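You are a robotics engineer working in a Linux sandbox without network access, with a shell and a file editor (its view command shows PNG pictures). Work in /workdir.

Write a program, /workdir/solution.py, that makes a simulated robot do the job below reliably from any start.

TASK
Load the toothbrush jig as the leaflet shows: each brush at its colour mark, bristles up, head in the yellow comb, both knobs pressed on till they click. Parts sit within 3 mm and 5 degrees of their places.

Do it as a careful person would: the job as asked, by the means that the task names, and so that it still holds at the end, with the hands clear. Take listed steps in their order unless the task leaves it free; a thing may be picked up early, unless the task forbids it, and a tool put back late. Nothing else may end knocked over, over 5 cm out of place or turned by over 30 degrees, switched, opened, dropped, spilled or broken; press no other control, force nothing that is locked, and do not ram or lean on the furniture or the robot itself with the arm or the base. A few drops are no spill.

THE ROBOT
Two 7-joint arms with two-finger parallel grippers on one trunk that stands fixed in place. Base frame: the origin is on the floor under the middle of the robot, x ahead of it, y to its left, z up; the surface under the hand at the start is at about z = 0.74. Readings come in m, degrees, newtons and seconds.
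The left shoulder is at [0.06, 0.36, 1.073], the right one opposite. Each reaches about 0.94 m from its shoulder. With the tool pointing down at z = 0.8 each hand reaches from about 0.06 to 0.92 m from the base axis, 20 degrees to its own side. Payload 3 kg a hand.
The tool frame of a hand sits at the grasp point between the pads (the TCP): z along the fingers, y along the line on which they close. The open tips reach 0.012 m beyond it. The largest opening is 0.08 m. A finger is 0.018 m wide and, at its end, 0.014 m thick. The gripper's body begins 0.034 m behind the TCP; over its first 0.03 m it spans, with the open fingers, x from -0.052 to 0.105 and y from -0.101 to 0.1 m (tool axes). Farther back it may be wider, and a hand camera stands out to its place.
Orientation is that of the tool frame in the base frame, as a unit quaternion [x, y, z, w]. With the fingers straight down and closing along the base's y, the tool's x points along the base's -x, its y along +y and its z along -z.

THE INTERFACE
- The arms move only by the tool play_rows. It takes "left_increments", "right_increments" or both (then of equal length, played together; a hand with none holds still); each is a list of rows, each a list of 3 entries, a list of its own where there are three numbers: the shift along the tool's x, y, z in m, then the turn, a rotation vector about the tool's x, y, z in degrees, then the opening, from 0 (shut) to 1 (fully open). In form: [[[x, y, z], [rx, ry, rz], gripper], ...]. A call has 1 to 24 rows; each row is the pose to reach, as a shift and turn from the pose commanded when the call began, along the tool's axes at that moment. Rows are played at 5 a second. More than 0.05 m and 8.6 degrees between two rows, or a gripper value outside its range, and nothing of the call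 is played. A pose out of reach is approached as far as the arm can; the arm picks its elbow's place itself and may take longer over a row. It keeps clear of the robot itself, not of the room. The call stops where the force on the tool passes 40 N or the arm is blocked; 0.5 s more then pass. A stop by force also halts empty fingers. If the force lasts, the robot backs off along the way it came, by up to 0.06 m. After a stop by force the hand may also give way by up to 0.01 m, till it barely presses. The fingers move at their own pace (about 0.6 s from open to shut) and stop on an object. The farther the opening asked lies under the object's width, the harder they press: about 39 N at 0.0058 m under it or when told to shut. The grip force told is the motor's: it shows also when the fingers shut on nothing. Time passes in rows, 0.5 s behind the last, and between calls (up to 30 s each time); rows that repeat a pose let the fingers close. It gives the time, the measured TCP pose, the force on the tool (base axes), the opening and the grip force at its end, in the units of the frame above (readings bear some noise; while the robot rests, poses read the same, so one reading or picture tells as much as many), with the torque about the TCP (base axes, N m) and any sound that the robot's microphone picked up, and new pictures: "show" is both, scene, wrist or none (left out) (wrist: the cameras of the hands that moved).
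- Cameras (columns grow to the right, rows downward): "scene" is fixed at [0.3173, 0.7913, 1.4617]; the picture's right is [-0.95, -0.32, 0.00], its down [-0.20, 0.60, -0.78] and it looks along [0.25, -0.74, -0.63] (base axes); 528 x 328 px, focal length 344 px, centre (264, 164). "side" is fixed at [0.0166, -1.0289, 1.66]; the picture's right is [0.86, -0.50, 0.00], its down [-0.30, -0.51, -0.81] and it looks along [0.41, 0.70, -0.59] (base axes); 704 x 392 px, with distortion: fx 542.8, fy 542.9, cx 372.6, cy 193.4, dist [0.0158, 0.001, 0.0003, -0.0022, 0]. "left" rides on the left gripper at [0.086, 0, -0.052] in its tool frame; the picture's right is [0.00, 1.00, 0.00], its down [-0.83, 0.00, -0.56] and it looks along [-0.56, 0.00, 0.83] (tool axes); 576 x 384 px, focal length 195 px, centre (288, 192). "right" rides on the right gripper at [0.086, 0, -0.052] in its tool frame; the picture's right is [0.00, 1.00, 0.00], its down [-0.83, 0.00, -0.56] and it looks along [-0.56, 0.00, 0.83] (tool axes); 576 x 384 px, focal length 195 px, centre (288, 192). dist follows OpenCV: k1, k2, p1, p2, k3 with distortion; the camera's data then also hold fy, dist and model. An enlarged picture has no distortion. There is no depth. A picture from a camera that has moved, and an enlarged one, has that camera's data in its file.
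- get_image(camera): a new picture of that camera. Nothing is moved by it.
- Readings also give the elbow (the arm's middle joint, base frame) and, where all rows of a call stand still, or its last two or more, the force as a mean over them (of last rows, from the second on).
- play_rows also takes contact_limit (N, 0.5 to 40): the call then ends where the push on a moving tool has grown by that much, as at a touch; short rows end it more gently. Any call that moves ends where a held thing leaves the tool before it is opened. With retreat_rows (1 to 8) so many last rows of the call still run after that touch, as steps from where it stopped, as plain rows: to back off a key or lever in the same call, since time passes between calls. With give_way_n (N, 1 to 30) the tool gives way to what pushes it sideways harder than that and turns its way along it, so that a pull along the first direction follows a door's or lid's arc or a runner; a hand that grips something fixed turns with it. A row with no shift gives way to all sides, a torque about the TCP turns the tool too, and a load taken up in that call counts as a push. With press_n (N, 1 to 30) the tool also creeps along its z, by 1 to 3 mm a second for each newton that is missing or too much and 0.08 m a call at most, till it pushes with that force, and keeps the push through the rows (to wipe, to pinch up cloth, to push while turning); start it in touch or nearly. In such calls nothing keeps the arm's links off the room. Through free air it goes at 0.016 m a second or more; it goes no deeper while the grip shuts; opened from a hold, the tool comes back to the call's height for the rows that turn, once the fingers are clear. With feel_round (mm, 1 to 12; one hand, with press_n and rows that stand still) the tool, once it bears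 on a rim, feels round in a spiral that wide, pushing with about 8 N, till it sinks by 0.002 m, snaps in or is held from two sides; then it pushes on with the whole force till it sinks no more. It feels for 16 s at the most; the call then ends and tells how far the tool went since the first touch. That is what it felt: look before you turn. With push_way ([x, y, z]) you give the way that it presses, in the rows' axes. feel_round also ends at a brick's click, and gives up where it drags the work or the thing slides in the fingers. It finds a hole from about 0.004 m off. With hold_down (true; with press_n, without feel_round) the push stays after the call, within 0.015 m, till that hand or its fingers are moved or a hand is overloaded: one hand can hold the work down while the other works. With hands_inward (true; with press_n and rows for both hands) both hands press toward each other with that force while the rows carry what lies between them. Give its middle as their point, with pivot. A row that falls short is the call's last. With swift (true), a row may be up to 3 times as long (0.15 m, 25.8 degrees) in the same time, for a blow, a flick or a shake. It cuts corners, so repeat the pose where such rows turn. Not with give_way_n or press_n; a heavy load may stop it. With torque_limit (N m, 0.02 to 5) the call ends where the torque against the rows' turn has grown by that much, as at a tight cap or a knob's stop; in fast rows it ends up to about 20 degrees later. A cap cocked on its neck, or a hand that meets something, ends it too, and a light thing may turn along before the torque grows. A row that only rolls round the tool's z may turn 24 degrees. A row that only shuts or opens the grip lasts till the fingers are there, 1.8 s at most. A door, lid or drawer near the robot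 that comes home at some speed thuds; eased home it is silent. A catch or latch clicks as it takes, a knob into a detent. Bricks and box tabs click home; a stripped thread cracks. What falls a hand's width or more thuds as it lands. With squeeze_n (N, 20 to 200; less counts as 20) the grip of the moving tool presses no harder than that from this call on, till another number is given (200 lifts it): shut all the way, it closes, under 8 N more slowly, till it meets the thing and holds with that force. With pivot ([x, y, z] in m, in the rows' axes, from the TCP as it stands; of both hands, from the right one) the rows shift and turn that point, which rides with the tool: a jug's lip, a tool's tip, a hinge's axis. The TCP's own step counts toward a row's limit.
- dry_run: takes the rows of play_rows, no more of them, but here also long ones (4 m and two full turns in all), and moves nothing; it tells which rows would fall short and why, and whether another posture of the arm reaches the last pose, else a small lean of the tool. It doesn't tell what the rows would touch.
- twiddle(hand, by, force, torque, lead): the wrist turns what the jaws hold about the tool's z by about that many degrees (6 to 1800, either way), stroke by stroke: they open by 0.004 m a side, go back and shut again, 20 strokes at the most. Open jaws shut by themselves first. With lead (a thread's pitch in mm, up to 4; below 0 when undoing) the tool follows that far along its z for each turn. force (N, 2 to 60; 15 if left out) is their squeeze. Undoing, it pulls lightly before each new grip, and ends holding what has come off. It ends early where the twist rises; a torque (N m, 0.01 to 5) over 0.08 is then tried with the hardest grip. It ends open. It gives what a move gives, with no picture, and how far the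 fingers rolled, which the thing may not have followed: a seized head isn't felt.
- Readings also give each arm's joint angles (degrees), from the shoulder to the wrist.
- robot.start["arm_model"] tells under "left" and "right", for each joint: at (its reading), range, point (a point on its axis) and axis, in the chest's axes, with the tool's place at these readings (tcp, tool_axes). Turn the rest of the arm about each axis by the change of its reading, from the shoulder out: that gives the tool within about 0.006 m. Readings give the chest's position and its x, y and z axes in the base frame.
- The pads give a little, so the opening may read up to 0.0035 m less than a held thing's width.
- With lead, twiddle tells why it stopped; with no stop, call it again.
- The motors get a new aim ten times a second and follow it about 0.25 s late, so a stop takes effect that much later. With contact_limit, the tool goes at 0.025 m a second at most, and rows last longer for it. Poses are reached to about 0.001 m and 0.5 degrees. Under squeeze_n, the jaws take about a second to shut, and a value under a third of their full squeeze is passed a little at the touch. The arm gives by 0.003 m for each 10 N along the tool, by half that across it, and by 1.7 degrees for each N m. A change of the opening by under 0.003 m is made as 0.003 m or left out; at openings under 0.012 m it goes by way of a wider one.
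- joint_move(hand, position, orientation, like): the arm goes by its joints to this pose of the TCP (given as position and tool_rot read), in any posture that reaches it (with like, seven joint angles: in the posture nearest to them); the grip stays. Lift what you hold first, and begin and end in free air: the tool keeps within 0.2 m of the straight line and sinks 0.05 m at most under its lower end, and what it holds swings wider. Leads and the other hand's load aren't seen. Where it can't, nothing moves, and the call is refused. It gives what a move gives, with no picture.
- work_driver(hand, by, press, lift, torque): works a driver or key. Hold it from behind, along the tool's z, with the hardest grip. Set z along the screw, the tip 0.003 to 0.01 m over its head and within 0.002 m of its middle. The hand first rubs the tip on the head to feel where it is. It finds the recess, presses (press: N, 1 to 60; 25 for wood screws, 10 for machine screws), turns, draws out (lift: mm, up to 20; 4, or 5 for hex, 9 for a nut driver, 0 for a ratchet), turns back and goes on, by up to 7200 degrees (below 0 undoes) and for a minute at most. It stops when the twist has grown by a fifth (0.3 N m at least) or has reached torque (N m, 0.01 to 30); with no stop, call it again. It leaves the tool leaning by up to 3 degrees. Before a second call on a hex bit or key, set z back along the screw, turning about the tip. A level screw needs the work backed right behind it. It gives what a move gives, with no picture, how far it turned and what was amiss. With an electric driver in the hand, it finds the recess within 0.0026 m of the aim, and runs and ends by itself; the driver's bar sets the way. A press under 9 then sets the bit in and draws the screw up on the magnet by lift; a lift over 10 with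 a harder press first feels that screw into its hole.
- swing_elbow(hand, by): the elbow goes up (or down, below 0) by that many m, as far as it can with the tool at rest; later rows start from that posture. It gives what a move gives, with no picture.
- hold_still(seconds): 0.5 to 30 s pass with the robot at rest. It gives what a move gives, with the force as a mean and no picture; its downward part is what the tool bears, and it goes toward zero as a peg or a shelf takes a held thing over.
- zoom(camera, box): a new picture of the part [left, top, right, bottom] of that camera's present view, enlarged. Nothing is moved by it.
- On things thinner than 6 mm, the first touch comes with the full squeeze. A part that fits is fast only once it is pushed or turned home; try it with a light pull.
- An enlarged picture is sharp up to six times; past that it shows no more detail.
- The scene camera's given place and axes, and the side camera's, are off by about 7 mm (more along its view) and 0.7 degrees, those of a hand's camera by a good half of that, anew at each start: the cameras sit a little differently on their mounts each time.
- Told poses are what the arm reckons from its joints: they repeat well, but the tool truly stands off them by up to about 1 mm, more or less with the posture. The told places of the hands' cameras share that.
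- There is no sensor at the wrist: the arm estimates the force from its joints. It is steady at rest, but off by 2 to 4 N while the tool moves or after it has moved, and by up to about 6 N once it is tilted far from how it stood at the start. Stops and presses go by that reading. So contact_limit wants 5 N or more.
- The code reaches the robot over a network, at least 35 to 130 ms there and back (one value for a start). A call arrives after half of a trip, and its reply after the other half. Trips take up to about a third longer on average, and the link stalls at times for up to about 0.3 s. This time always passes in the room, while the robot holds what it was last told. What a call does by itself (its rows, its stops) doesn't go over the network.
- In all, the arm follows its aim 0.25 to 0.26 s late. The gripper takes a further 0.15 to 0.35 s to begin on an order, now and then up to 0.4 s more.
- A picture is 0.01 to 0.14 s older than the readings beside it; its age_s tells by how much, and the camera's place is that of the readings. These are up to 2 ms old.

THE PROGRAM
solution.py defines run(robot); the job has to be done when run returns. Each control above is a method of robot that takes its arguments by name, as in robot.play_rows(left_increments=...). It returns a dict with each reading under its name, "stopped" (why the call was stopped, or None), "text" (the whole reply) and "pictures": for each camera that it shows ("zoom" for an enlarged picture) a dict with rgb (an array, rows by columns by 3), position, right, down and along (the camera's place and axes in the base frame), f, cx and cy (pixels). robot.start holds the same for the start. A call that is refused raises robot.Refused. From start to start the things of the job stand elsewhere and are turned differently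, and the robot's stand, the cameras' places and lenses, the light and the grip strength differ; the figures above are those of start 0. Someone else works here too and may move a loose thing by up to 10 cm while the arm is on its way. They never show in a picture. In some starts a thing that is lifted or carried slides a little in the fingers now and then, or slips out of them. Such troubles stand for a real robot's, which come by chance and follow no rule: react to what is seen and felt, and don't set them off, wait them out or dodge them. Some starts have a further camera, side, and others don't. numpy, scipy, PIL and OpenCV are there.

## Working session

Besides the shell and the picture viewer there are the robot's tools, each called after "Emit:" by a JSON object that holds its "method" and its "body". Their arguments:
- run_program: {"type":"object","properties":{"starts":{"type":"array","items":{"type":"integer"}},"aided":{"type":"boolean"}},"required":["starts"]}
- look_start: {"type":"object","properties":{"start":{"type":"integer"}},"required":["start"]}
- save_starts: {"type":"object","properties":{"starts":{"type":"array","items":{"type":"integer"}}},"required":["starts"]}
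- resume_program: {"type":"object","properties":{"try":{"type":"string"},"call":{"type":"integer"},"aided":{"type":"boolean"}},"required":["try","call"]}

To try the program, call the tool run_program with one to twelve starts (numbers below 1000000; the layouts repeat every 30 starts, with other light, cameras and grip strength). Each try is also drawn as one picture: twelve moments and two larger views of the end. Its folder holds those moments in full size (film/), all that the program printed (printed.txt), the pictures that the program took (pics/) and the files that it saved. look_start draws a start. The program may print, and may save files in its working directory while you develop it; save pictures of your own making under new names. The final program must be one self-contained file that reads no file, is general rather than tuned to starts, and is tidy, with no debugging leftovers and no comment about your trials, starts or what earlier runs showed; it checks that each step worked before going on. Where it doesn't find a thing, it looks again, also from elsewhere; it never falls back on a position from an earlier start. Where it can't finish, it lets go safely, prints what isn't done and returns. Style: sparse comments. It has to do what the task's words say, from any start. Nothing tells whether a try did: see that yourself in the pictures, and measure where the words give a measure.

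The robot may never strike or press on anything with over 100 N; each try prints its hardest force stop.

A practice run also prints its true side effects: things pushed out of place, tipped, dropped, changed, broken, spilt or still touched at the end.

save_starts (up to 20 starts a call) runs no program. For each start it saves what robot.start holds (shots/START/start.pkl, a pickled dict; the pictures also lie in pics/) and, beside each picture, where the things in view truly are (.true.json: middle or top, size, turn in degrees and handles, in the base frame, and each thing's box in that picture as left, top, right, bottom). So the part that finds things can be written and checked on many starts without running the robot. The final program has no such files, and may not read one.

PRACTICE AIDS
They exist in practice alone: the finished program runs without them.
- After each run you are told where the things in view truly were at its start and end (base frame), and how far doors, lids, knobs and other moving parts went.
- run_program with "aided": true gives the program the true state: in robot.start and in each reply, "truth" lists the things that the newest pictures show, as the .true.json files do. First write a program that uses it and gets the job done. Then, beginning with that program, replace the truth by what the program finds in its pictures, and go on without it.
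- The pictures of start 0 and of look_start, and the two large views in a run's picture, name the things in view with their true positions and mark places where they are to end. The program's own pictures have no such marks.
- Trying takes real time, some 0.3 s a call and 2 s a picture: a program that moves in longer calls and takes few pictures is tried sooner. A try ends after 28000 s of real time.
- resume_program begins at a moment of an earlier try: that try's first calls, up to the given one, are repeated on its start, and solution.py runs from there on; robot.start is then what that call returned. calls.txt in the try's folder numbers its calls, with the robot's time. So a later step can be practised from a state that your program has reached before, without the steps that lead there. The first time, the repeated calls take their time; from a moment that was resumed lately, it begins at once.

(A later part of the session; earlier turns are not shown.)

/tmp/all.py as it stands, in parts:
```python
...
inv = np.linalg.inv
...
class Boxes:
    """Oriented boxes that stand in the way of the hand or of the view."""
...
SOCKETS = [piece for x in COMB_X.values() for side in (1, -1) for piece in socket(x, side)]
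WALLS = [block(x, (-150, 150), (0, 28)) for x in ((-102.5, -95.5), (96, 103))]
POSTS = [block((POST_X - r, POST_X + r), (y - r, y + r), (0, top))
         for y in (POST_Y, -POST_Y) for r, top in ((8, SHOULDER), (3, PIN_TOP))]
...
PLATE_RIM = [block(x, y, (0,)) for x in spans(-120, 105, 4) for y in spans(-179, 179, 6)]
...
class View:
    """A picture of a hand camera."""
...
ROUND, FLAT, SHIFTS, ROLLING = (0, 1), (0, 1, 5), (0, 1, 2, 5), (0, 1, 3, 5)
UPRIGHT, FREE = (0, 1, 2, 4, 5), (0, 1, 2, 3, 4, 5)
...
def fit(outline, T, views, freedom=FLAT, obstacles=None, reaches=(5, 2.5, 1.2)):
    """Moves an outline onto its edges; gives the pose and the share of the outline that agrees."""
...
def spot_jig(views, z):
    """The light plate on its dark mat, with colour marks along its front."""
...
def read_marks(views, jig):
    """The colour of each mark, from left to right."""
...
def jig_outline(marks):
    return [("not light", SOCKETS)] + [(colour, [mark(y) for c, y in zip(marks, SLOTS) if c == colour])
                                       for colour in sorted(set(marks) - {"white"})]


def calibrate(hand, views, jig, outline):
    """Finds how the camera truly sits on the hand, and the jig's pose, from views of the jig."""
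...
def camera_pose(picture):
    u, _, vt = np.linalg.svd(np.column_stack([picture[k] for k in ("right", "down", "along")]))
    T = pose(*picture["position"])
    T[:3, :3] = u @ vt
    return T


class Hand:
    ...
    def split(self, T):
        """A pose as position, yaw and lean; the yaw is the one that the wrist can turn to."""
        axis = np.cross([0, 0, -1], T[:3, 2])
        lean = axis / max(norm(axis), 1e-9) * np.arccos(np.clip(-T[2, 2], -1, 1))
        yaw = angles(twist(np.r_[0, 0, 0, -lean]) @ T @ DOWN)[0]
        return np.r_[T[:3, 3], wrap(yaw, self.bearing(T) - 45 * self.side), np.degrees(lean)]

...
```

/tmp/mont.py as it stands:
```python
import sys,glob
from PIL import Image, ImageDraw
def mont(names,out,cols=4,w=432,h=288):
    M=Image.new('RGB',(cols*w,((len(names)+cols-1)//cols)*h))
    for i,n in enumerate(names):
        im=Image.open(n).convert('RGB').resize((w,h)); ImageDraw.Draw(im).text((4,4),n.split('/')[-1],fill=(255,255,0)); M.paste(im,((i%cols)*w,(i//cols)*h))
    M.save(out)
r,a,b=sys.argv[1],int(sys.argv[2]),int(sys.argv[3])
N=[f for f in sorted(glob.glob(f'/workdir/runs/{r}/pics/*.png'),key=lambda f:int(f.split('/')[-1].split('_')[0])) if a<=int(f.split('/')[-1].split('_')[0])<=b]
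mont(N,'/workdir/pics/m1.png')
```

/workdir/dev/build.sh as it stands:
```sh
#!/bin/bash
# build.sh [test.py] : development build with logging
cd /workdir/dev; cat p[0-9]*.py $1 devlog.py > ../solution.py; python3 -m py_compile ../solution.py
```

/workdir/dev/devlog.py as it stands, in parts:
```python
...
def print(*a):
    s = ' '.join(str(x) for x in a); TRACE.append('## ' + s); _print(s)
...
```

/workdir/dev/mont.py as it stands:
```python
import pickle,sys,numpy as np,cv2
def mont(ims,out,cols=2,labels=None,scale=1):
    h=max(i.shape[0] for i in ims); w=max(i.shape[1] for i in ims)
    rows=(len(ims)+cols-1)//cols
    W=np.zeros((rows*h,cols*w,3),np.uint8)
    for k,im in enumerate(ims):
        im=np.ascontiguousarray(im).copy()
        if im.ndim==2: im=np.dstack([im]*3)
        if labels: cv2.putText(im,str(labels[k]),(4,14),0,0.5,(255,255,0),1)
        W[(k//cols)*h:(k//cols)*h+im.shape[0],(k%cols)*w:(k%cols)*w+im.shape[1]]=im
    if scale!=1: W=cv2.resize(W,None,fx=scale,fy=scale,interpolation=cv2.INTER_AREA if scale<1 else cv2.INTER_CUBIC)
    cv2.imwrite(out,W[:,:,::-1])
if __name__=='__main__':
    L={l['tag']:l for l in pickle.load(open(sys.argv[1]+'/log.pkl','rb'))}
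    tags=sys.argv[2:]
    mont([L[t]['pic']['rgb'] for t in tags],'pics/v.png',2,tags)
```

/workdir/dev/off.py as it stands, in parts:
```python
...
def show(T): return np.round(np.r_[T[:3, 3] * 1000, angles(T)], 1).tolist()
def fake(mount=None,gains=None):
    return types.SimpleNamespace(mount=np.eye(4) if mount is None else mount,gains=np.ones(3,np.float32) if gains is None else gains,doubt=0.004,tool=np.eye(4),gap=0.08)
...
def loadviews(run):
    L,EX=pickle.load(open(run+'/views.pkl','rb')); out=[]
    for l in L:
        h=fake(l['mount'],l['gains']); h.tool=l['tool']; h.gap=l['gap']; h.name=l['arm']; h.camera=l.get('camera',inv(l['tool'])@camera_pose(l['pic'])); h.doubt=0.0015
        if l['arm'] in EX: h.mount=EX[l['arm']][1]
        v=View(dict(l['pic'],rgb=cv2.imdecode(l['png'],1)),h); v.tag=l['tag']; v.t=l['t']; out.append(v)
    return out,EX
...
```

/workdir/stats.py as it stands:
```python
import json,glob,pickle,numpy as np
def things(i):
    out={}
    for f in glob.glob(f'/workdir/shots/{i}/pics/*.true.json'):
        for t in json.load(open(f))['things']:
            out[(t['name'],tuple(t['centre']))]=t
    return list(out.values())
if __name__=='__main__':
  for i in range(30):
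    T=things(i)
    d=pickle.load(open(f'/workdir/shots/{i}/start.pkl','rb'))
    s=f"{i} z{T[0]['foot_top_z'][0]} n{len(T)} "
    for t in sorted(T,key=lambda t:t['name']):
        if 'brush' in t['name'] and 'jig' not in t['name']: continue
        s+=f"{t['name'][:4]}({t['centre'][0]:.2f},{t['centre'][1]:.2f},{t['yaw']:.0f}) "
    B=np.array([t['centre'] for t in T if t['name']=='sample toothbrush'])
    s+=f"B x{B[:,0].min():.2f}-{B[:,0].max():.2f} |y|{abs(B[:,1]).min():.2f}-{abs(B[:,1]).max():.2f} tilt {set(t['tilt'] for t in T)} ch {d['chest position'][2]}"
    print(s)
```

Emit:
{"method": "run_program", "body": {"starts": [177,178,179,180,181,182,183,184,185,186,187,204]}}

```text
start 177: the program ran to its end; ended at 634 s after 396 calls; force stops 0; side effects: none; picture: runs/066_start177/film.png
truly, at the start (base frame, m): handle comb middle [0.517, -0.083, 0.753], turned -97.0 degrees; neck comb middle [0.827, -0.054, 0.753], turned 88.0 degrees; sample toothbrush middle [0.471, 0.252, 0.749], turned -83.0 degrees; sample toothbrush middle [0.352, -0.316, 0.749], turned 82.0 degrees; sample toothbrush middle [0.691, 0.29, 0.749], turned 112.0 degrees; sample toothbrush middle [0.569, -0.374, 0.749], turned 117.0 degrees; sample toothbrush middle [0.807, 0.278, 0.749], turned -87.0 degrees; sample toothbrush middle [0.758, -0.327, 0.749], turned 90.0 degrees; sample toothbrush middle [0.537, 0.268, 0.749], turned 88.0 degrees; sample toothbrush middle [0.822, -0.34, 0.749], turned 88.0 degrees; sample toothbrush middle [0.699, -0.347, 0.749], turned -79.0 degrees; sample toothbrush middle [0.76, 0.293, 0.749], turned -92.0 degrees; keeper bar middle [0.877, -0.124, 0.745], turned -90.0 degrees; push knob middle [0.454, -0.23, 0.749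], turned -157.0 degrees
truly, at the end (base frame, m): handle comb middle [0.635, -0.049, 0.763], turned -90.0 degrees; neck comb middle [0.732, -0.049, 0.763], turned 90.0 degrees; sample toothbrush middle [0.683, 0.081, 0.775], turned 0.0 degrees; sample toothbrush middle [0.684, 0.052, 0.775], turned 0.0 degrees; sample toothbrush middle [0.684, 0.024, 0.775], turned 0.0 degrees; sample toothbrush middle [0.683, -0.092, 0.775], turned 0.0 degrees; sample toothbrush middle [0.685, -0.005, 0.775], turned 0.0 degrees; sample toothbrush middle [0.683, -0.063, 0.775], turned 0.0 degrees; sample toothbrush middle [0.684, -0.034, 0.775], turned 0.0 degrees; sample toothbrush middle [0.683, -0.121, 0.775], turned 0.0 degrees; sample toothbrush middle [0.683, -0.18, 0.775], turned 0.0 degrees; sample toothbrush middle [0.684, -0.151, 0.775], turned 0.0 degrees; keeper bar middle [0.689, -0.05, 0.784], turned -90.0 degrees; push knob middle [0.689, 0.116, 0.799], turned 94.0 degrees; push knob middle [0.689, -0.216, 0.799], turned -156.0 degrees
The jig is loaded.

start 178: the program ran to its end; ended at 673 s after 423 calls; force stops 0; side effects: none; picture: runs/066_start178/film.png
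truly, at the start (base frame, m): handle comb middle [0.406, 0.092, 0.753], turned 14.0 degrees; neck comb middle [0.825, 0.121, 0.753], turned -90.0 degrees; sample toothbrush middle [0.472, 0.405, 0.749], turned 131.0 degrees; sample toothbrush middle [0.479, -0.249, 0.749], turned 49.0 degrees; sample toothbrush middle [0.685, 0.451, 0.749], turned 90.0 degrees; sample toothbrush middle [0.59, -0.258, 0.749], turned -80.0 degrees; sample toothbrush middle [0.861, 0.402, 0.749], turned -65.0 degrees; sample toothbrush middle [0.744, -0.24, 0.749], turned -88.0 degrees; sample toothbrush middle [0.584, 0.401, 0.749], turned 84.0 degrees; sample toothbrush middle [0.936, -0.255, 0.749], turned -145.0 degrees; sample toothbrush middle [0.693, -0.244, 0.749], turned -86.0 degrees; sample toothbrush middle [0.755, 0.4, 0.749], turned -111.0 degrees; keeper bar middle [0.878, 0.097, 0.745], turned -91.0 degrees; push knob middle [0.466, 0.223, 0.749], turned 70.0 degrees; push knob middle [0.481, -0.096, 0.749], turned -157.0 degrees
truly, at the end (base frame, m): handle comb middle [0.635, 0.101, 0.763], turned 90.0 degrees; neck comb middle [0.732, 0.101, 0.763], turned -90.0 degrees; sample toothbrush middle [0.683, 0.231, 0.775], turned 0.0 degrees; sample toothbrush middle [0.683, 0.202, 0.775], turned 0.0 degrees; sample toothbrush middle [0.683, 0.173, 0.775], turned 0.0 degrees; sample toothbrush middle [0.684, 0.058, 0.775], turned 0.0 degrees; sample toothbrush middle [0.683, 0.145, 0.775], turned 0.0 degrees; sample toothbrush middle [0.684, 0.087, 0.775], turned 0.0 degrees; sample toothbrush middle [0.683, 0.116, 0.775], turned 0.0 degrees; sample toothbrush middle [0.684, 0.029, 0.775], turned 0.0 degrees; sample toothbrush middle [0.683, -0.03, 0.775],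 turned 0.0 degrees; sample toothbrush middle [0.683, 0.0, 0.775], turned 0.0 degrees; keeper bar middle [0.689, 0.1, 0.784], turned -90.0 degrees; push knob middle [0.689, 0.266, 0.799], turned 69.0 degrees; push knob middle [0.689, -0.066, 0.799], turned -158.0 degrees
The jig is loaded.

start 179: the program ran to its end; ended at 656 s after 416 calls; force stops 0; side effects: none; picture: runs/066_start179/film.png
truly, at the start (base frame, m): handle comb middle [0.436, 0.016, 0.753], turned -44.0 degrees; neck comb middle [0.819, 0.072, 0.753], turned -95.0 degrees; sample toothbrush middle [0.342, 0.235, 0.749], turned -128.0 degrees; sample toothbrush middle [0.477, -0.257, 0.749], turned -117.0 degrees; sample toothbrush middle [0.657, 0.439, 0.749], turned 98.0 degrees; sample toothbrush middle [0.604, -0.333, 0.749], turned 90.0 degrees; sample toothbrush middle [0.844, 0.406, 0.749], turned -72.0 degrees; sample toothbrush middle [0.738, -0.297, 0.749], turned 100.0 degrees; sample toothbrush middle [0.531, 0.415, 0.749], turned 58.0 degrees; sample toothbrush middle [0.846, -0.362, 0.749], turned -131.0 degrees; sample toothbrush middle [0.661, -0.224, 0.749], turned -83.0 degrees; sample toothbrush middle [0.745, 0.346, 0.749], turned -79.0 degrees; keeper bar middle [0.877, 0.05, 0.745], turned -90.0 degrees; push knob middle [0.541, 0.273, 0.749], turned -53.0 degrees; push knob middle [0.386, -0.186, 0.749], turned -140.0 degrees
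truly, at the end (base frame, m): handle comb middle [0.635, 0.051, 0.763], turned -90.0 degrees; neck comb middle [0.732, 0.051, 0.763], turned 90.0 degrees; sample toothbrush middle [0.683, 0.182, 0.775], turned 0.0 degrees; sample toothbrush middle [0.684, 0.153, 0.775], turned 0.0 degrees; sample toothbrush middle [0.686, 0.124, 0.775], turned 0.0 degrees; sample toothbrush middle [0.683, 0.007, 0.775], turned 0.0 degrees; sample toothbrush middle [0.684, 0.065, 0.775], turned 0.0 degrees; sample toothbrush middle [0.684, 0.037, 0.775], turned 0.0 degrees; sample toothbrush middle [0.685, 0.095, 0.775], turned 0.0 degrees; sample toothbrush middle [0.685, -0.021, 0.775], turned 0.0 degrees; sample toothbrush middle [0.684, -0.08, 0.775], turned 0.0 degrees; sample toothbrush middle [0.683, -0.05, 0.775], turned 0.0 degrees; keeper bar middle [0.689, 0.05, 0.784], turned -90.0 degrees; push knob middle [0.689, 0.216, 0.799], turned -53.0 degrees; push knob middle [0.689, -0.116, 0.799], turned -139.0 degrees
The jig is loaded.

start 180: the program ran to its end; ended at 761 s after 450 calls; force stops 0; side effects: none; picture: runs/066_start180/film.png
truly, at the start (base frame, m): handle comb middle [0.387, -0.007, 0.753], turned -99.0 degrees; neck comb middle [0.804, 0.033, 0.753], turned 92.0 degrees; sample toothbrush middle [0.458, 0.307, 0.749], turned 116.0 degrees; sample toothbrush middle [0.477, -0.406, 0.749], turned -124.0 degrees; sample toothbrush middle [0.676, 0.297, 0.749], turned 94.0 degrees; sample toothbrush middle [0.596, -0.355, 0.749], turned 112.0 degrees; sample toothbrush middle [0.89, 0.305, 0.749], turned 14.0 degrees; sample toothbrush middle [0.713, -0.412, 0.749], turned -89.0 degrees; sample toothbrush middle [0.619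, 0.36, 0.749], turned 94.0 degrees; sample toothbrush middle [0.841, -0.359, 0.749], turned 147.0 degrees; sample toothbrush middle [0.679, -0.346, 0.749], turned 92.0 degrees; sample toothbrush middle [0.752, 0.312, 0.749], turned -85.0 degrees; keeper bar middle [0.877, -0.05, 0.745], turned -90.0 degrees; push knob middle [0.565, 0.241, 0.749], turned 42.0 degrees; push knob middle [0.414, -0.242, 0.749], turned -73.0 degrees
truly, at the end (base frame, m): handle comb middle [0.635, -0.049, 0.763], turned -90.0 degrees; neck comb middle [0.732, -0.049, 0.763], turned 90.0 degrees; sample toothbrush middle [0.683, 0.082, 0.775], turned 0.0 degrees; sample toothbrush middle [0.684, 0.053, 0.775], turned 0.0 degrees; sample toothbrush middle [0.683, 0.024, 0.775], turned 0.0 degrees; sample toothbrush middle [0.683, -0.063, 0.775], turned 0.0 degrees; sample toothbrush middle [0.683, -0.034, 0.775], turned 0.0 degrees; sample toothbrush middle [0.684, -0.093, 0.775], turned 0.0 degrees; sample toothbrush middle [0.683, -0.006, 0.775], turned 0.0 degrees; sample toothbrush middle [0.683, -0.121, 0.775], turned 0.0 degrees; sample toothbrush middle [0.683, -0.18, 0.775], turned 0.0 degrees; sample toothbrush middle [0.683, -0.15, 0.775], turned 0.0 degrees; keeper bar middle [0.69, -0.049, 0.784], turned -90.0 degrees; push knob middle [0.689, 0.116, 0.799], turned 42.0 degrees; push knob middle [0.689, -0.216, 0.799], turned -73.0 degrees
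Looking again: the blue comb is not where it was.
The jig is loaded.

start 181: the program ran to its end; ended at 73 s after 52 calls; force stops 0; side effects: none; picture: runs/066_start181/film.png
truly, at the start (base frame, m): handle comb middle [0.409, 0.085, 0.753], turned 104.0 degrees; neck comb middle [0.807, 0.156, 0.753], turned -94.0 degrees; sample toothbrush middle [0.531, 0.609, 0.749], turned -105.0 degrees; sample toothbrush middle [0.407, -0.179, 0.749], turned 67.0 degrees; sample toothbrush middle [0.656, 0.453, 0.749], turned 94.0 degrees; sample toothbrush middle [0.532, -0.146, 0.749], turned 60.0 degrees; sample toothbrush middle [0.839, 0.433, 0.749], turned -108.0 degrees; sample toothbrush middle [0.776, -0.177, 0.749], turned 88.0 degrees; sample toothbrush middle [0.498, 0.393, 0.749], turned 104.0 degrees; sample toothbrush middle [0.83, -0.181, 0.749], turned 95.0 degrees; sample toothbrush middle [0.684, -0.199, 0.749], turned 103.0 degrees; sample toothbrush middle [0.738, 0.539, 0.749], turned -81.0 degrees; keeper bar middle [0.879, -0.061, 0.745], turned -90.0 degrees; push knob middle [0.605, 0.344, 0.749], turned -117.0 degrees; push knob middle [0.499, 0.055, 0.749], turned 142.0 degrees
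truly, at the end (base frame, m): handle comb middle [0.409, 0.085, 0.753], turned 104.0 degrees; neck comb middle [0.807, 0.156, 0.753], turned -94.0 degrees; sample toothbrush middle [0.531, 0.609, 0.749], turned -105.0 degrees; sample toothbrush middle [0.407, -0.179, 0.749], turned 67.0 degrees; sample toothbrush middle [0.656, 0.453, 0.749], turned 94.0 degrees; sample toothbrush middle [0.532, -0.146, 0.749], turned 60.0 degrees; sample toothbrush middle [0.839, 0.433, 0.749], turned -108.0 degrees; sample toothbrush middle [0.776, -0.177, 0.749], turned 88.0 degrees; sample toothbrush middle [0.498, 0.393, 0.749], turned 104.0 degrees; sample toothbrush middle [0.83, -0.181, 0.749], turned 95.0 degrees; sample toothbrush middle [0.684, -0.199, 0.749], turned 103.0 degrees; sample toothbrush middle [0.738, 0.539, 0.749], turned -81.0 degrees; keeper bar middle [0.879, -0.061, 0.745], turned -90.0 degrees; push knob middle [0.605, 0.344, 0.749], turned -117.0 degrees; push knob middle [0.499, 0.055, 0.749], turned 142.0 degrees
Giving up: the right camera could not be calibrated. Not loaded: all parts.

start 182: the program ran to its end; ended at 1119 s after 649 calls; force stops 0; side effects: none; picture: runs/066_start182/film.png
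truly, at the start (base frame, m): handle comb middle [0.439, -0.021, 0.753], turned 76.0 degrees; neck comb middle [0.817, -0.002, 0.753], turned 96.0 degrees; sample toothbrush middle [0.43, 0.319, 0.749], turned -65.0 degrees; sample toothbrush middle [0.47, -0.335, 0.749], turned 85.0 degrees; sample toothbrush middle [0.659, 0.384, 0.749], turned 94.0 degrees; sample toothbrush middle [0.579, -0.235, 0.749], turned 83.0 degrees; sample toothbrush middle [0.825, 0.377, 0.749], turned 78.0 degrees; sample toothbrush middle [0.769, -0.29, 0.749], turned -116.0 degrees; sample toothbrush middle [0.557, 0.419, 0.749], turned 65.0 degrees; sample toothbrush middle [0.915, -0.27, 0.749], turned -114.0 degrees; sample toothbrush middle [0.674, -0.253, 0.749], turned -77.0 degrees; sample toothbrush middle [0.749, 0.42, 0.749], turned -103.0 degrees; keeper bar middle [0.869, 0.025, 0.745], turned -90.0 degrees; push knob middle [0.49, 0.165, 0.749], turned -42.0 degrees; push knob middle [0.532, -0.154, 0.749], turned 138.0 degrees
truly, at the end (base frame, m): handle comb middle [0.635, 0.051, 0.763], turned 90.0 degrees; neck comb middle [0.732, 0.051, 0.763], turned 90.0 degrees; sample toothbrush middle [0.683, 0.181, 0.775], turned 0.0 degrees; sample toothbrush middle [0.683, 0.152, 0.775], turned 0.0 degrees; sample toothbrush middle [0.684, 0.123, 0.775], turned 0.0 degrees; sample toothbrush middle [0.684, 0.036, 0.775], turned 0.0 degrees; sample toothbrush middle [0.684, 0.065, 0.775], turned 0.0 degrees; sample toothbrush middle [0.683, 0.007, 0.775], turned 0.0 degrees; sample toothbrush middle [0.684, 0.094, 0.775], turned 0.0 degrees; sample toothbrush middle [0.684, -0.022, 0.775], turned 0.0 degrees; sample toothbrush middle [0.683, -0.08, 0.775], turned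 0.0 degrees; sample toothbrush middle [0.683, -0.051, 0.775], turned 0.0 degrees; keeper bar middle [0.689, 0.05, 0.784], turned -90.0 degrees; push knob middle [0.689, 0.216, 0.799], turned -43.0 degrees; push knob middle [0.689, -0.116, 0.799], turned 138.0 degrees
Looking again: the pink brush slipped out of the fingers.
Looking again: the pink brush is not where it was.
The jig is loaded.

start 183: the program ran to its end; ended at 634 s after 408 calls; force stops 0; side effects: none; picture: runs/066_start183/film.png
truly, at the start (base frame, m): handle comb middle [0.434, 0.065, 0.753], turned 109.0 degrees; neck comb middle [0.815, 0.105, 0.753], turned -92.0 degrees; sample toothbrush middle [0.357, 0.33, 0.749], turned 91.0 degrees; sample toothbrush middle [0.45, -0.22, 0.749], turned 129.0 degrees; sample toothbrush middle [0.678, 0.395, 0.749], turned 96.0 degrees; sample toothbrush middle [0.594, -0.179, 0.749], turned 87.0 degrees; sample toothbrush middle [0.818, 0.405, 0.749], turned 89.0 degrees; sample toothbrush middle [0.725, -0.274, 0.749], turned 89.0 degrees; sample toothbrush middle [0.625, 0.47, 0.749], turned -93.0 degrees; sample toothbrush middle [0.864, -0.209, 0.749], turned -61.0 degrees; sample toothbrush middle [0.66, -0.288, 0.749], turned -104.0 degrees; sample toothbrush middle [0.748, 0.462, 0.749], turned -80.0 degrees; keeper bar middle [0.879, 0.16, 0.745], turned -89.0 degrees; push knob middle [0.428, 0.279, 0.749], turned 134.0 degrees; push knob middle [0.644, -0.108, 0.749], turned 114.0 degrees
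truly, at the end (base frame, m): handle comb middle [0.635, 0.101, 0.763], turned 90.0 degrees; neck comb middle [0.732, 0.101, 0.763], turned -90.0 degrees; sample toothbrush middle [0.683, 0.232, 0.775], turned 0.0 degrees; sample toothbrush middle [0.684, 0.203, 0.775], turned 0.0 degrees; sample toothbrush middle [0.685, 0.174, 0.775], turned 0.0 degrees; sample toothbrush middle [0.683, 0.087, 0.775], turned 0.0 degrees; sample toothbrush middle [0.684, 0.116, 0.775], turned 0.0 degrees; sample toothbrush middle [0.683, 0.057, 0.775], turned 0.0 degrees; sample toothbrush middle [0.684, 0.145, 0.775], turned 0.0 degrees; sample toothbrush middle [0.683, 0.028, 0.775], turned 0.0 degrees; sample toothbrush middle [0.685, -0.03, 0.775], turned 0.0 degrees; sample toothbrush middle [0.683, 0.0, 0.775], turned 0.0 degrees; keeper bar middle [0.69, 0.1, 0.784], turned -90.0 degrees; push knob middle [0.689, 0.266, 0.799], turned 134.0 degrees; push knob middle [0.689, -0.066, 0.799], turned 115.0 degrees
The jig is loaded.

start 184: the program ran to its end; ended at 797 s after 490 calls; force stops 0; side effects: none; picture: runs/066_start184/film.png
truly, at the start (base frame, m): handle comb middle [0.447, 0.136, 0.753], turned -48.0 degrees; neck comb middle [0.836, 0.13, 0.753], turned -89.0 degrees; sample toothbrush middle [0.549, 0.368, 0.749], turned 81.0 degrees; sample toothbrush middle [0.338, -0.142, 0.749], turned 16.0 degrees; sample toothbrush middle [0.693, 0.517, 0.749], turned 88.0 degrees; sample toothbrush middle [0.517, -0.18, 0.749], turned 96.0 degrees; sample toothbrush middle [0.822, 0.446, 0.749], turned -82.0 degrees; sample toothbrush middle [0.743, -0.169, 0.749], turned 90.0 degrees; sample toothbrush middle [0.618, 0.446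, 0.749], turned 97.0 degrees; sample toothbrush middle [0.842, -0.172, 0.749], turned -84.0 degrees; sample toothbrush middle [0.597, -0.183, 0.749], turned -71.0 degrees; sample toothbrush middle [0.752, 0.512, 0.749], turned -87.0 degrees; keeper bar middle [0.885, 0.148, 0.745], turned -86.0 degrees; push knob middle [0.494, 0.335, 0.749], turned 47.0 degrees; push knob middle [0.413, -0.079, 0.749], turned 117.0 degrees
truly, at the end (base frame, m): handle comb middle [0.635, 0.151, 0.763], turned -90.0 degrees; neck comb middle [0.732, 0.151, 0.763], turned -90.0 degrees; sample toothbrush middle [0.683, 0.282, 0.775], turned 0.0 degrees; sample toothbrush middle [0.684, 0.253, 0.775], turned 0.0 degrees; sample toothbrush middle [0.683, 0.224, 0.775], turned 0.0 degrees; sample toothbrush middle [0.685, 0.107, 0.775], turned 0.0 degrees; sample toothbrush middle [0.684, 0.195, 0.775], turned 0.0 degrees; sample toothbrush middle [0.683, 0.137, 0.775], turned 0.0 degrees; sample toothbrush middle [0.684, 0.165, 0.775], turned 0.0 degrees; sample toothbrush middle [0.684, 0.079, 0.775], turned 0.0 degrees; sample toothbrush middle [0.685, 0.02, 0.775], turned 0.0 degrees; sample toothbrush middle [0.683, 0.05, 0.775], turned 0.0 degrees; keeper bar middle [0.689, 0.151, 0.784], turned -90.0 degrees; push knob middle [0.689, 0.316, 0.799], turned 47.0 degrees; push knob middle [0.689, -0.016, 0.799], turned 117.0 degrees
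Looking again: the white brush is not where it was.
The jig is loaded.

start 185: the program ran to its end; ended at 645 s after 409 calls; force stops 0; side effects: none; picture: runs/066_start185/film.png
truly, at the start (base frame, m): handle comb middle [0.515, -0.05, 0.753], turned -90.0 degrees; neck comb middle [0.804, -0.014, 0.753], turned -88.0 degrees; sample toothbrush middle [0.401, 0.112, 0.749], turned 96.0 degrees; sample toothbrush middle [0.381, -0.321, 0.749], turned 93.0 degrees; sample toothbrush middle [0.679, 0.322, 0.749], turned 77.0 degrees; sample toothbrush middle [0.519, -0.402, 0.749], turned -50.0 degrees; sample toothbrush middle [0.828, 0.281, 0.749], turned -105.0 degrees; sample toothbrush middle [0.752, -0.379, 0.749], turned 97.0 degrees; sample toothbrush middle [0.524, 0.271, 0.749], turned 57.0 degrees; sample toothbrush middle [0.817, -0.301, 0.749], turned -89.0 degrees; sample toothbrush middle [0.642, -0.339, 0.749], turned -112.0 degrees; sample toothbrush middle [0.747, 0.264, 0.749], turned -95.0 degrees; keeper bar middle [0.881, -0.07, 0.745], turned -85.0 degrees; push knob middle [0.551, 0.015, 0.749], turned 144.0 degrees; push knob middle [0.508, -0.251, 0.749], turned -49.0 degrees
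truly, at the end (base frame, m): handle comb middle [0.635, -0.049, 0.763], turned -90.0 degrees; neck comb middle [0.732, -0.049, 0.763], turned -90.0 degrees; sample toothbrush middle [0.685, 0.081, 0.775], turned 0.0 degrees; sample toothbrush middle [0.684, 0.052, 0.775], turned 0.0 degrees; sample toothbrush middle [0.685, 0.023, 0.775], turned 0.0 degrees; sample toothbrush middle [0.685, -0.093, 0.775], turned 0.0 degrees; sample toothbrush middle [0.684, -0.006, 0.775], turned 0.0 degrees; sample toothbrush middle [0.683, -0.064, 0.775], turned 0.0 degrees; sample toothbrush middle [0.684, -0.035, 0.775], turned 0.0 degrees; sample toothbrush middle [0.684, -0.122, 0.775], turned 0.0 degrees; sample toothbrush middle [0.684, -0.18, 0.775], turned 0.0 degrees; sample toothbrush middle [0.683, -0.151, 0.775], turned 0.0 degrees; keeper bar middle [0.689, -0.05, 0.784], turned -90.0 degrees; push knob middle [0.689, 0.116, 0.799], turned 143.0 degrees; push knob middle [0.689, -0.216, 0.799], turned -50.0 degrees
The jig is loaded.

start 186: the program ran to its end; ended at 1097 s after 616 calls; force stops 0; side effects: none; picture: runs/066_start186/film.png
truly, at the start (base frame, m): handle comb middle [0.507, 0.013, 0.753], turned 87.0 degrees; neck comb middle [0.818, 0.027, 0.753], turned -93.0 degrees; sample toothbrush middle [0.323, 0.335, 0.749], turned -76.0 degrees; sample toothbrush middle [0.422, -0.31, 0.749], turned -127.0 degrees; sample toothbrush middle [0.622, 0.431, 0.749], turned 98.0 degrees; sample toothbrush middle [0.569, -0.256, 0.749], turned -123.0 degrees; sample toothbrush middle [0.812, 0.305, 0.749], turned -100.0 degrees; sample toothbrush middle [0.75, -0.231, 0.749], turned 77.0 degrees; sample toothbrush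 middle [0.532, 0.355, 0.749], turned -73.0 degrees; sample toothbrush middle [0.869, -0.273, 0.749], turned -107.0 degrees; sample toothbrush middle [0.684, -0.28, 0.749], turned -81.0 degrees; sample toothbrush middle [0.705, 0.464, 0.749], turned 102.0 degrees; keeper bar middle [0.873, 0.055, 0.745], turned -93.0 degrees; push knob middle [0.468, 0.302, 0.749], turned 119.0 degrees; push knob middle [0.397, -0.146, 0.749], turned -69.0 degrees
truly, at the end (base frame, m): handle comb middle [0.635, 0.051, 0.763], turned 90.0 degrees; neck comb middle [0.732, 0.05, 0.763], turned 90.0 degrees; sample toothbrush middle [0.683, 0.181, 0.775], turned 0.0 degrees; sample toothbrush middle [0.683, 0.152, 0.775], turned 0.0 degrees; sample toothbrush middle [0.684, 0.123, 0.775], turned 0.0 degrees; sample toothbrush middle [0.683, 0.007, 0.775], turned 0.0 degrees; sample toothbrush middle [0.684, 0.065, 0.775], turned 0.0 degrees; sample toothbrush middle [0.684, 0.036, 0.775], turned 0.0 degrees; sample toothbrush middle [0.683, 0.094, 0.775], turned 0.0 degrees; sample toothbrush middle [0.684, -0.022, 0.775], turned 0.0 degrees; sample toothbrush middle [0.685, -0.08, 0.775], turned 0.0 degrees; sample toothbrush middle [0.685, -0.051, 0.775], turned 0.0 degrees; keeper bar middle [0.689, 0.05, 0.784], turned -90.0 degrees; push knob middle [0.689, 0.216, 0.799], turned 119.0 degrees; push knob middle [0.689, -0.116, 0.799], turned -67.0 degrees
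Looking again: the yellow comb slipped out of the fingers.
Looking again: the white brush slipped out of the fingers.
The jig is loaded.

start 187: the program ran to its end; ended at 1095 s after 622 calls; force stops 0; side effects: none; picture: runs/066_start187/film.png
truly, at the start (base frame, m): handle comb middle [0.447, 0.056, 0.753], turned 97.0 degrees; neck comb middle [0.805, -0.053, 0.753], turned -92.0 degrees; sample toothbrush middle [0.527, 0.211, 0.749], turned -96.0 degrees; sample toothbrush middle [0.503, -0.251, 0.749], turned -10.0 degrees; sample toothbrush middle [0.693, 0.391, 0.749], turned 89.0 degrees; sample toothbrush middle [0.538, -0.412, 0.749], turned 83.0 degrees; sample toothbrush middle [0.857, 0.255, 0.749], turned -54.0 degrees; sample toothbrush middle [0.765, -0.332, 0.749], turned -77.0 degrees; sample toothbrush middle [0.65, 0.34, 0.749], turned 85.0 degrees; sample toothbrush middle [0.836, -0.345, 0.749], turned 86.0 degrees; sample toothbrush middle [0.643, -0.331, 0.749], turned -80.0 degrees; sample toothbrush middle [0.739, 0.261, 0.749], turned -96.0 degrees; keeper bar middle [0.877, -0.05, 0.745], turned -90.0 degrees; push knob middle [0.394, 0.15, 0.749], turned -79.0 degrees; push knob middle [0.413, -0.146, 0.749], turned 89.0 degrees
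truly, at the end (base frame, m): handle comb middle [0.635, -0.049, 0.763], turned 90.0 degrees; neck comb middle [0.732, -0.05, 0.763], turned -90.0 degrees; sample toothbrush middle [0.683, 0.081, 0.775], turned 0.0 degrees; sample toothbrush middle [0.684, 0.052, 0.775], turned 0.0 degrees; sample toothbrush middle [0.684, 0.023, 0.775], turned 0.0 degrees; sample toothbrush middle [0.684, -0.093, 0.775], turned -1.0 degrees; sample toothbrush middle [0.683, -0.035, 0.775], turned 0.0 degrees; sample toothbrush middle [0.684, -0.064, 0.775], turned -1.0 degrees; sample toothbrush middle [0.684, -0.006, 0.775], turned 0.0 degrees; sample toothbrush middle [0.684, -0.122, 0.775], turned 0.0 degrees; sample toothbrush middle [0.685, -0.18, 0.775], turned 0.0 degrees; sample toothbrush middle [0.683, -0.151, 0.775], turned 0.0 degrees; keeper bar middle [0.689, -0.05, 0.784], turned -90.0 degrees; push knob middle [0.689, 0.116, 0.799], turned -78.0 degrees; push knob middle [0.689, -0.216, 0.799], turned 89.0 degrees
Looking again: the yellow comb slipped out of the fingers.
Looking again: the pink brush slipped out of the fingers.
The jig is loaded.

start 204: the program ran to its end; ended at 790 s after 473 calls; force stops 0; side effects: none; picture: runs/066_start204/film.png
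truly, at the start (base frame, m): handle comb middle [0.533, 0.061, 0.753], turned -92.0 degrees; neck comb middle [0.81, 0.02, 0.753], turned -92.0 degrees; sample toothbrush middle [0.346, 0.395, 0.749], turned -82.0 degrees; sample toothbrush middle [0.524, -0.275, 0.749], turned 88.0 degrees; sample toothbrush middle [0.682, 0.427, 0.749], turned 85.0 degrees; sample toothbrush middle [0.597, -0.321, 0.749], turned 92.0 degrees; sample toothbrush middle [0.945, 0.402, 0.749], turned -130.0 degrees; sample toothbrush middle [0.725, -0.313, 0.749], turned 87.0 degrees; sample toothbrush middle [0.599, 0.321, 0.749], turned 66.0 degrees; sample toothbrush middle [0.815, -0.265, 0.749], turned 113.0 degrees; sample toothbrush middle [0.656, -0.288, 0.749], turned -86.0 degrees; sample toothbrush middle [0.826, 0.356, 0.749], turned -80.0 degrees; keeper bar middle [0.877, 0.05, 0.745], turned -90.0 degrees; push knob middle [0.489, 0.228, 0.749], turned 115.0 degrees; push knob middle [0.397, -0.038, 0.749], turned 112.0 degrees
truly, at the end (base frame, m): handle comb middle [0.635, 0.051, 0.763], turned -90.0 degrees; neck comb middle [0.732, 0.051, 0.763], turned -90.0 degrees; sample toothbrush middle [0.683, 0.181, 0.775], turned 0.0 degrees; sample toothbrush middle [0.684, 0.152, 0.775], turned 0.0 degrees; sample toothbrush middle [0.684, 0.123, 0.775], turned 0.0 degrees; sample toothbrush middle [0.684, 0.036, 0.775], turned 0.0 degrees; sample toothbrush middle [0.684, 0.007, 0.775], turned 0.0 degrees; sample toothbrush middle [0.684, 0.065, 0.775], turned 0.0 degrees; sample toothbrush middle [0.684, 0.094, 0.775], turned 0.0 degrees; sample toothbrush middle [0.684, -0.022, 0.775], turned 0.0 degrees; sample toothbrush middle [0.685, -0.08, 0.775],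 turned 0.0 degrees; sample toothbrush middle [0.684, -0.051, 0.775], turned 0.0 degrees; keeper bar middle [0.689, 0.05, 0.784], turned -90.0 degrees; push knob middle [0.689, 0.216, 0.799], turned 115.0 degrees; push knob middle [0.689, -0.116, 0.799], turned 112.0 degrees
The jig is loaded.
```

```bash
cd /workdir/runs/066_start181; ls pics | grep png | tr '\n' ' '; python3 - <<'E'
import glob, cv2, numpy as np
fs=sorted(glob.glob('pics/*.png'), key=lambda f:int(f.split('/')[-1].split('_')[0]))[-7:]
tiles=[cv2.resize(cv2.imread(f),(432,288)) for f in fs]; tiles.append(tiles[0]*0)
cv2.imwrite('/workdir/dev/m_181.png',np.vstack([np.hstack(tiles[i:i+4]) for i in (0,4)]))
E
cd /workdir/dev; ./build.sh; cat rc.py | head -30
```

```text
000_left.png 000_right.png 000_scene.png 000_side.png 004_left.png 006_zoom.png 007_zoom.png 010_zoom.png 012_zoom.png 015_zoom.png 017_zoom.png 018_zoom.png 020_left.png 023_left.png 025_left.png 027_left.png 033_zoom.png 034_zoom.png 036_zoom.png 039_zoom.png 041_zoom.png 044_zoom.png 045_zoom.png 047_zoom.png 048_zoom.png 051_zoom.png 053_zoom.png 056_zoom.png 059_zoom.png 060_zoom.png import sys; sys.path.insert(0,'/workdir/dev')
from off import *
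from multiprocessing import Pool
def work(run):
    rows=[]
    try: V,EX=loadviews(run); F=EX['fits']
    except Exception as e: return rows
    done=set()
    for i,f in enumerate(F[:-1]):
        if f['kind'].endswith(' comb') and tuple(f['freedom'])==FLAT and tuple(f['reaches'])==(5,2.5,1.2) and len(f['own'][0])==1 and abs(f['T'][2,3]-0.750)<0.003 and len(f['views'])==1 and f['views'][0] not in done:
            v=V[f['views'][0]]; v.own=f['own'][0]; k=KINDS[f['kind']]; done.add(f['views'][0]); T=f['T']
            res=[fit(k.outline,T@pose(z=abs(s)*3.8*MM,pitch=s*1.4),[v]) for s in (0,1,-1)]
            U,a=fit(k.outline,T,[v],UPRIGHT)
            rows.append((run[14:],i,f['kind'][:6],f['t'],[round(float(a),2) for _,a in res],round(float(a),2),np.round(apply(inv(T)@U,[(-.15,0,0),(.15,0,0)])[:,2]/MM,1).tolist(),f['views'][0]))
            v.shades.clear()
    return rows
if __name__=='__main__':
    runs=[r for p in sys.argv[1:] for r in sorted(glob.glob('/workdir/runs/'+p+'*'))]
    R=[r for rows in Pool(2).map(work,runs,1) for r in rows]
    pickle.dump(R,open('/tmp/combs.pkl','wb')); print(len(R))
    R.sort(key=lambda r:r[4][0]-max(r[4][1:]))
    for r in R[:22]: print(*r)
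    print(np.round(np.percentile([r[4][0]-max(r[4][1:]) for r in R],[5,10,25,50,75,90]),2))
    for r in R:
        if r[0][-7:] in('start63','start78','start89','tart103','tart102') and r[2]=='yellow' and r[0][:3] in('035','039','040','042','050'): print('*',*r)
```

View /workdir/dev/m_181.png

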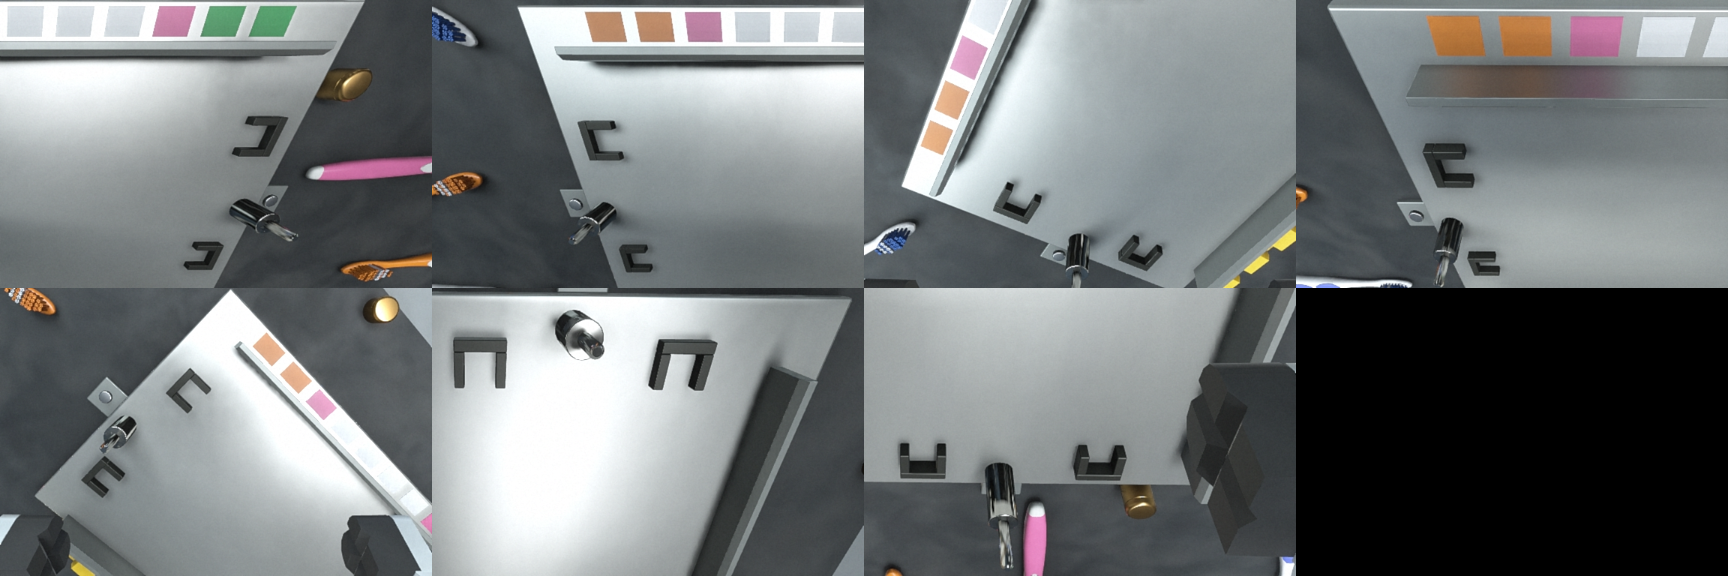

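Emit:
{"method": "run_program", "body": {"starts": [181]}}

```text
start 181: the program ran to its end; ended at 741 s after 444 calls; force stops 0; side effects: none; picture: runs/067_start181/film.png
truly, at the start (base frame, m): handle comb middle [0.409, 0.085, 0.753], turned 104.0 degrees; neck comb middle [0.807, 0.156, 0.753], turned -94.0 degrees; sample toothbrush middle [0.531, 0.609, 0.749], turned -105.0 degrees; sample toothbrush middle [0.407, -0.179, 0.749], turned 67.0 degrees; sample toothbrush middle [0.656, 0.453, 0.749], turned 94.0 degrees; sample toothbrush middle [0.532, -0.146, 0.749], turned 60.0 degrees; sample toothbrush middle [0.839, 0.433, 0.749], turned -108.0 degrees; sample toothbrush middle [0.776, -0.177, 0.749], turned 88.0 degrees; sample toothbrush middle [0.498, 0.393, 0.749], turned 104.0 degrees; sample toothbrush middle [0.83, -0.181, 0.749], turned 95.0 degrees; sample toothbrush middle [0.684, -0.199, 0.749], turned 103.0 degrees; sample toothbrush middle [0.738, 0.539, 0.749], turned -81.0 degrees; keeper bar middle [0.879, -0.061, 0.745], turned -90.0 degrees; push knob middle [0.605, 0.344, 0.749], turned -117.0 degrees; push knob middle [0.499, 0.055, 0.749], turned 142.0 degrees
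truly, at the end (base frame, m): handle comb middle [0.635, 0.151, 0.763], turned 90.0 degrees; neck comb middle [0.732, 0.151, 0.763], turned -90.0 degrees; sample toothbrush middle [0.683, 0.281, 0.775], turned 0.0 degrees; sample toothbrush middle [0.684, 0.252, 0.775], turned 0.0 degrees; sample toothbrush middle [0.683, 0.223, 0.775], turned 0.0 degrees; sample toothbrush middle [0.683, 0.136, 0.775], turned 0.0 degrees; sample toothbrush middle [0.683, 0.194, 0.775], turned 0.0 degrees; sample toothbrush middle [0.684, 0.107, 0.775], turned 0.0 degrees; sample toothbrush middle [0.684, 0.165, 0.775], turned 0.0 degrees; sample toothbrush middle [0.684, 0.078, 0.775], turned 0.0 degrees; sample toothbrush middle [0.683, 0.02, 0.775], turned 0.0 degrees; sample toothbrush middle [0.683, 0.049, 0.775], turned 0.0 degrees; keeper bar middle [0.689, 0.15, 0.784], turned -90.0 degrees; push knob middle [0.689, 0.316, 0.799], turned -117.0 degrees; push knob middle [0.689, -0.016, 0.799], turned 142.0 degrees
Looking again: the yellow comb is not where it was.
The jig is loaded.
real 625 cpu 61
```

```bash
cd /workdir/runs; grep "^#  left \|^#  right \|^#  jig" 067_start181/trace.txt | cut -c1-140; for f in 0[3-6]*/trace.txt; do case $f in 060*|064*|065*) continue;; esac; grep "^#  left \|^#  right " $f | python3 -c "
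import sys,re
for l in sys.stdin:
    m=re.match(r'#  (\w+) \[.*?\] ([\d.]+) (\[.*\])',l)
    if m: print(m.group(2),'$f',m.group(1),m.group(3))"; done | sort -n > /tmp/agr.txt; wc -l < /tmp/agr.txt; head -12 /tmp/agr.txt | cut -c1-120; sed -n '40p;100p' /tmp/agr.txt | cut -c1-20; grep -n "def loadviews" -A14 /workdir/dev/off.py
```

```text
#  jig [684.76, 149.12, 750.0, -0.57, -0.0, 0.0] 0.5886 ['green', 'green', 'pink', 'white', 'white', 'white', 'white', 'pink', 'orange', 'or
#  left [683.08, 150.02, 749.96, -0.16, -0.0, 0.0] 0.9872 [-2.81, -4.33, 7.91, -0.42, -0.01, 0.02]
#  right [684.13, 149.53, 750.96, -0.01, -0.0, 0.0] 0.999 [2.85, 2.96, 7.21, -0.1, 0.02, -0.06]
216
0.8289 055_start124/trace.txt left [3.5, 1.06, 0.23, -0.07, -0.27, -0.17]
0.8299 054_start124/trace.txt left [4.33, 1.89, 0.22, -0.05, -0.4, -0.17]
0.839 054_start124/trace.txt right [-2.07, 0.07, 4.33, 0.31, -0.37, 0.51]
0.8407 055_start124/trace.txt right [-2.11, 0.19, 3.94, 0.36, -0.42, 0.56]
0.8699 056_start141/trace.txt right [-2.38, -0.85, 1.7, -0.31, 0.1, 0.16]
0.9809 056_start141/trace.txt left [3.98, -0.87, 6.05, -0.31, -0.03, 0.27]
0.9814 058_start148/trace.txt left [2.69, -4.94, 7.56, 0.04, 0.2, 0.47]
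0.9837 036_start70/trace.txt right [3.58, 4.17, -7.57, 0.01, -0.0, 0.14]
0.9837 038_start70/trace.txt right [3.29, 3.93, -7.38, -0.09, 0.0, 0.19]
0.9848 037_start70/trace.txt right [3.11, 4.35, -7.79, -0.17, 0.06, 0.26]
0.9872 067_start181/trace.txt left [-2.81, -4.33, 7.91, -0.42, -0.01, 0.02]
0.9882 056_start130/trace.txt right [-0.89, 0.31, 0.67, -0.5, 0.2, 0.23]
0.9965 038_start74/t
0.998 035_start65/tr
21:def loadviews(run):
22-    L,EX=pickle.load(open(run+'/views.pkl','rb')); out=[]
23-    for l in L:
24-        h=fake(l['mount'],l['gains']); h.tool=l['tool']; h.gap=l['gap']; h.name=l['arm']; h.camera=l.get('camera',inv(l['tool'])@camera_pose(l['pic'])); h.doubt=0.0015
25-        if l['arm'] in EX: h.mount=EX[l['arm']][1]
26-        v=View(dict(l['pic'],rgb=cv2.imdecode(l['png'],1)),h); v.tag=l['tag']; v.t=l['t']; out.append(v)
27-    return out,EX
28-from stats import things
29-def truthkind(t):
30-    return {'handle comb':COMBS['blue'],'neck comb':COMBS['yellow'],'keeper bar':BAR,'push knob':KNOB}.get(t['name'])
31-STOCK=[(COMBS['blue'],1),(COMBS['yellow'],1),(BAR,1),(KNOB,2),(BRUSHES['green'],2),(BRUSHES['pink'],2),(BRUSHES['orange'],2),(BRUSHES['white'],4)]
32-
33-KINDS={k.name+(str(n) if n else ''):k for b in [*BRUSHES.values(), *COMBS.values(), BAR, KNOB] for n,k in enumerate(b.stances)}
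34-def unbox(d):
35-    if d is None: return None
```

```bash
cd /workdir/dev; cat ../runs/066_start181/pics/033_zoom.json | cut -c1-500; cat > t181.py <<'E'
from off import *
def load(run,name,hand):
    j=json.load(open(f'{run}/pics/{name}.json')); pic=dict(j,rgb=cv2.imread(f'{run}/pics/{name}.png')[...,::-1].copy())
    if hand.camera is None:
        hand.camera=inv(hand.tool)@camera_pose(pic); rgb=pic['rgb'][:250].reshape(-1,3)+1.0
        hand.gains=np.median(rgb.mean(1,keepdims=True)/rgb,0).astype(np.float32); return
    hand.tool=camera_pose(pic)@inv(hand.camera); return View(pic,hand)
run='/workdir/runs/066_start181'
V,EX=loadviews('/workdir/runs/067_start181'); cams={v.hand.name:(v.hand.camera,v.hand.gains) for v in V}
H={}
for n in ('left','right'):
    h=H[n]=fake(); h.camera,h.gains=cams[n]; h.doubt=0.007
view=load(run,'004_left',H['left'])
jig0=spot_jig([view],0.75); sockets=[("not light",SOCKETS)]
jig,a=fit([("light",PLATE_RIM)]+sockets,jig0,[view],FLAT,None,(8,4,2)); marks=read_marks([view],fit(sockets,jig,[view],SHIFTS,None,(4,2))[0])
print(show(jig0),show(jig),a,marks)
L=[load(run,f'{i:03d}_zoom',H['left']) for i in (6,7,10,12,15,17,18)]
jl,a=calibrate(H['left'],L,jig,jig_outline(marks)); print(show(jl),a); H['left'].doubt=0.0015; marks=read_marks(L,jl); print(marks)
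RS=[[load(run,f'{i:03d}_zoom',H['right']) for i in ids] for ids in ((33,34,36,39,41,44,45),(47,48,51,53,56,59,60))]
if __name__=='__main__':
  outline=jig_outline(marks)
  for v in RS[0]:
    r,a1=fit(outline+[("light",PLATE_RIM)],jig,[v],FLAT,None,(14,8,4)); r2,a2=fit(outline,r,[v],FREE,Boxes([(r,WALLS+POSTS)]),(3,1.5)); print(show(r),round(a1,2),show(r2),round(a2,2))
  j,a=calibrate(H['right'],RS[0],jig,outline); print(show(j),a,show(H['right'].mount))
  j,a=calibrate(H['right'],RS[0]+RS[1],jig,outline); print(show(j),a,show(H['right'].mount))
E
python3 t181.py
```

```text
{"position": [0.589, 0.111, 0.9512], "right": [-0.0006, 1.0, -0.0013], "down": [0.8273, 0.0011, 0.5619], "along": [0.5619, -0.0007, -0.8273], "f": 360.1, "cx": 44.3, "cy": 336.0, "age_s": 0.11}
[686.0, 156.0, 750.0, 0.0, -0.0, 0.0] [684.6, 160.7, 750.0, -0.6, -0.0, 0.0] 0.6091954022988506 ['green', 'green', 'pink', 'white', 'white', 'white', 'white', 'pink', 'orange', 'orange']
[682.3, 150.1, 749.1, -0.0, -0.0, 0.0] 0.9812623274161736
['green', 'green', 'pink', 'white', 'white', 'white', 'white', 'pink', 'orange', 'orange']
[677.9, 151.7, 750.0, 0.3, -0.0, 0.0] 0.65 [677.6, 146.4, 754.8, -0.1, -0.0, 0.2] 1.0
[677.5, 165.2, 750.0, -0.1, -0.0, 0.0] 0.24 [677.8, 166.2, 750.6, -0.3, 0.4, -0.3] 0.12
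[678.1, 148.6, 750.0, -0.2, -0.0, 0.0] 0.67 [677.9, 153.4, 754.0, 0.2, -0.1, -0.2] 1.0
[676.4, 161.5, 750.0, 0.1, -0.0, 0.0] 0.26 [675.0, 163.0, 753.0, -0.1, 0.6, 0.2] 0.16
[682.8, 159.4, 750.0, 0.0, -0.0, 0.0] 0.29 [682.8, 158.0, 751.6, 0.2, 0.7, -1.4] 0.15
[674.9, 166.4, 750.0, 2.1, -0.0, 0.0] 0.08 [674.9, 166.4, 750.0, 2.1, -0.0, 0.0] 0.0
[687.5, 150.4, 750.0, 0.2, -0.0, 0.0] 0.6 [688.6, 142.9, 754.9, 0.5, 0.2, -0.3] 1.0
[684.6, 160.7, 750.0, -0.6, -0.0, 0.0] 0.0 [0.0, 0.0, 0.0, 0.0, -0.0, 0.0]
[684.6, 160.7, 750.0, -0.6, -0.0, 0.0] 0.0 [0.0, 0.0, 0.0, 0.0, -0.0, 0.0]
```

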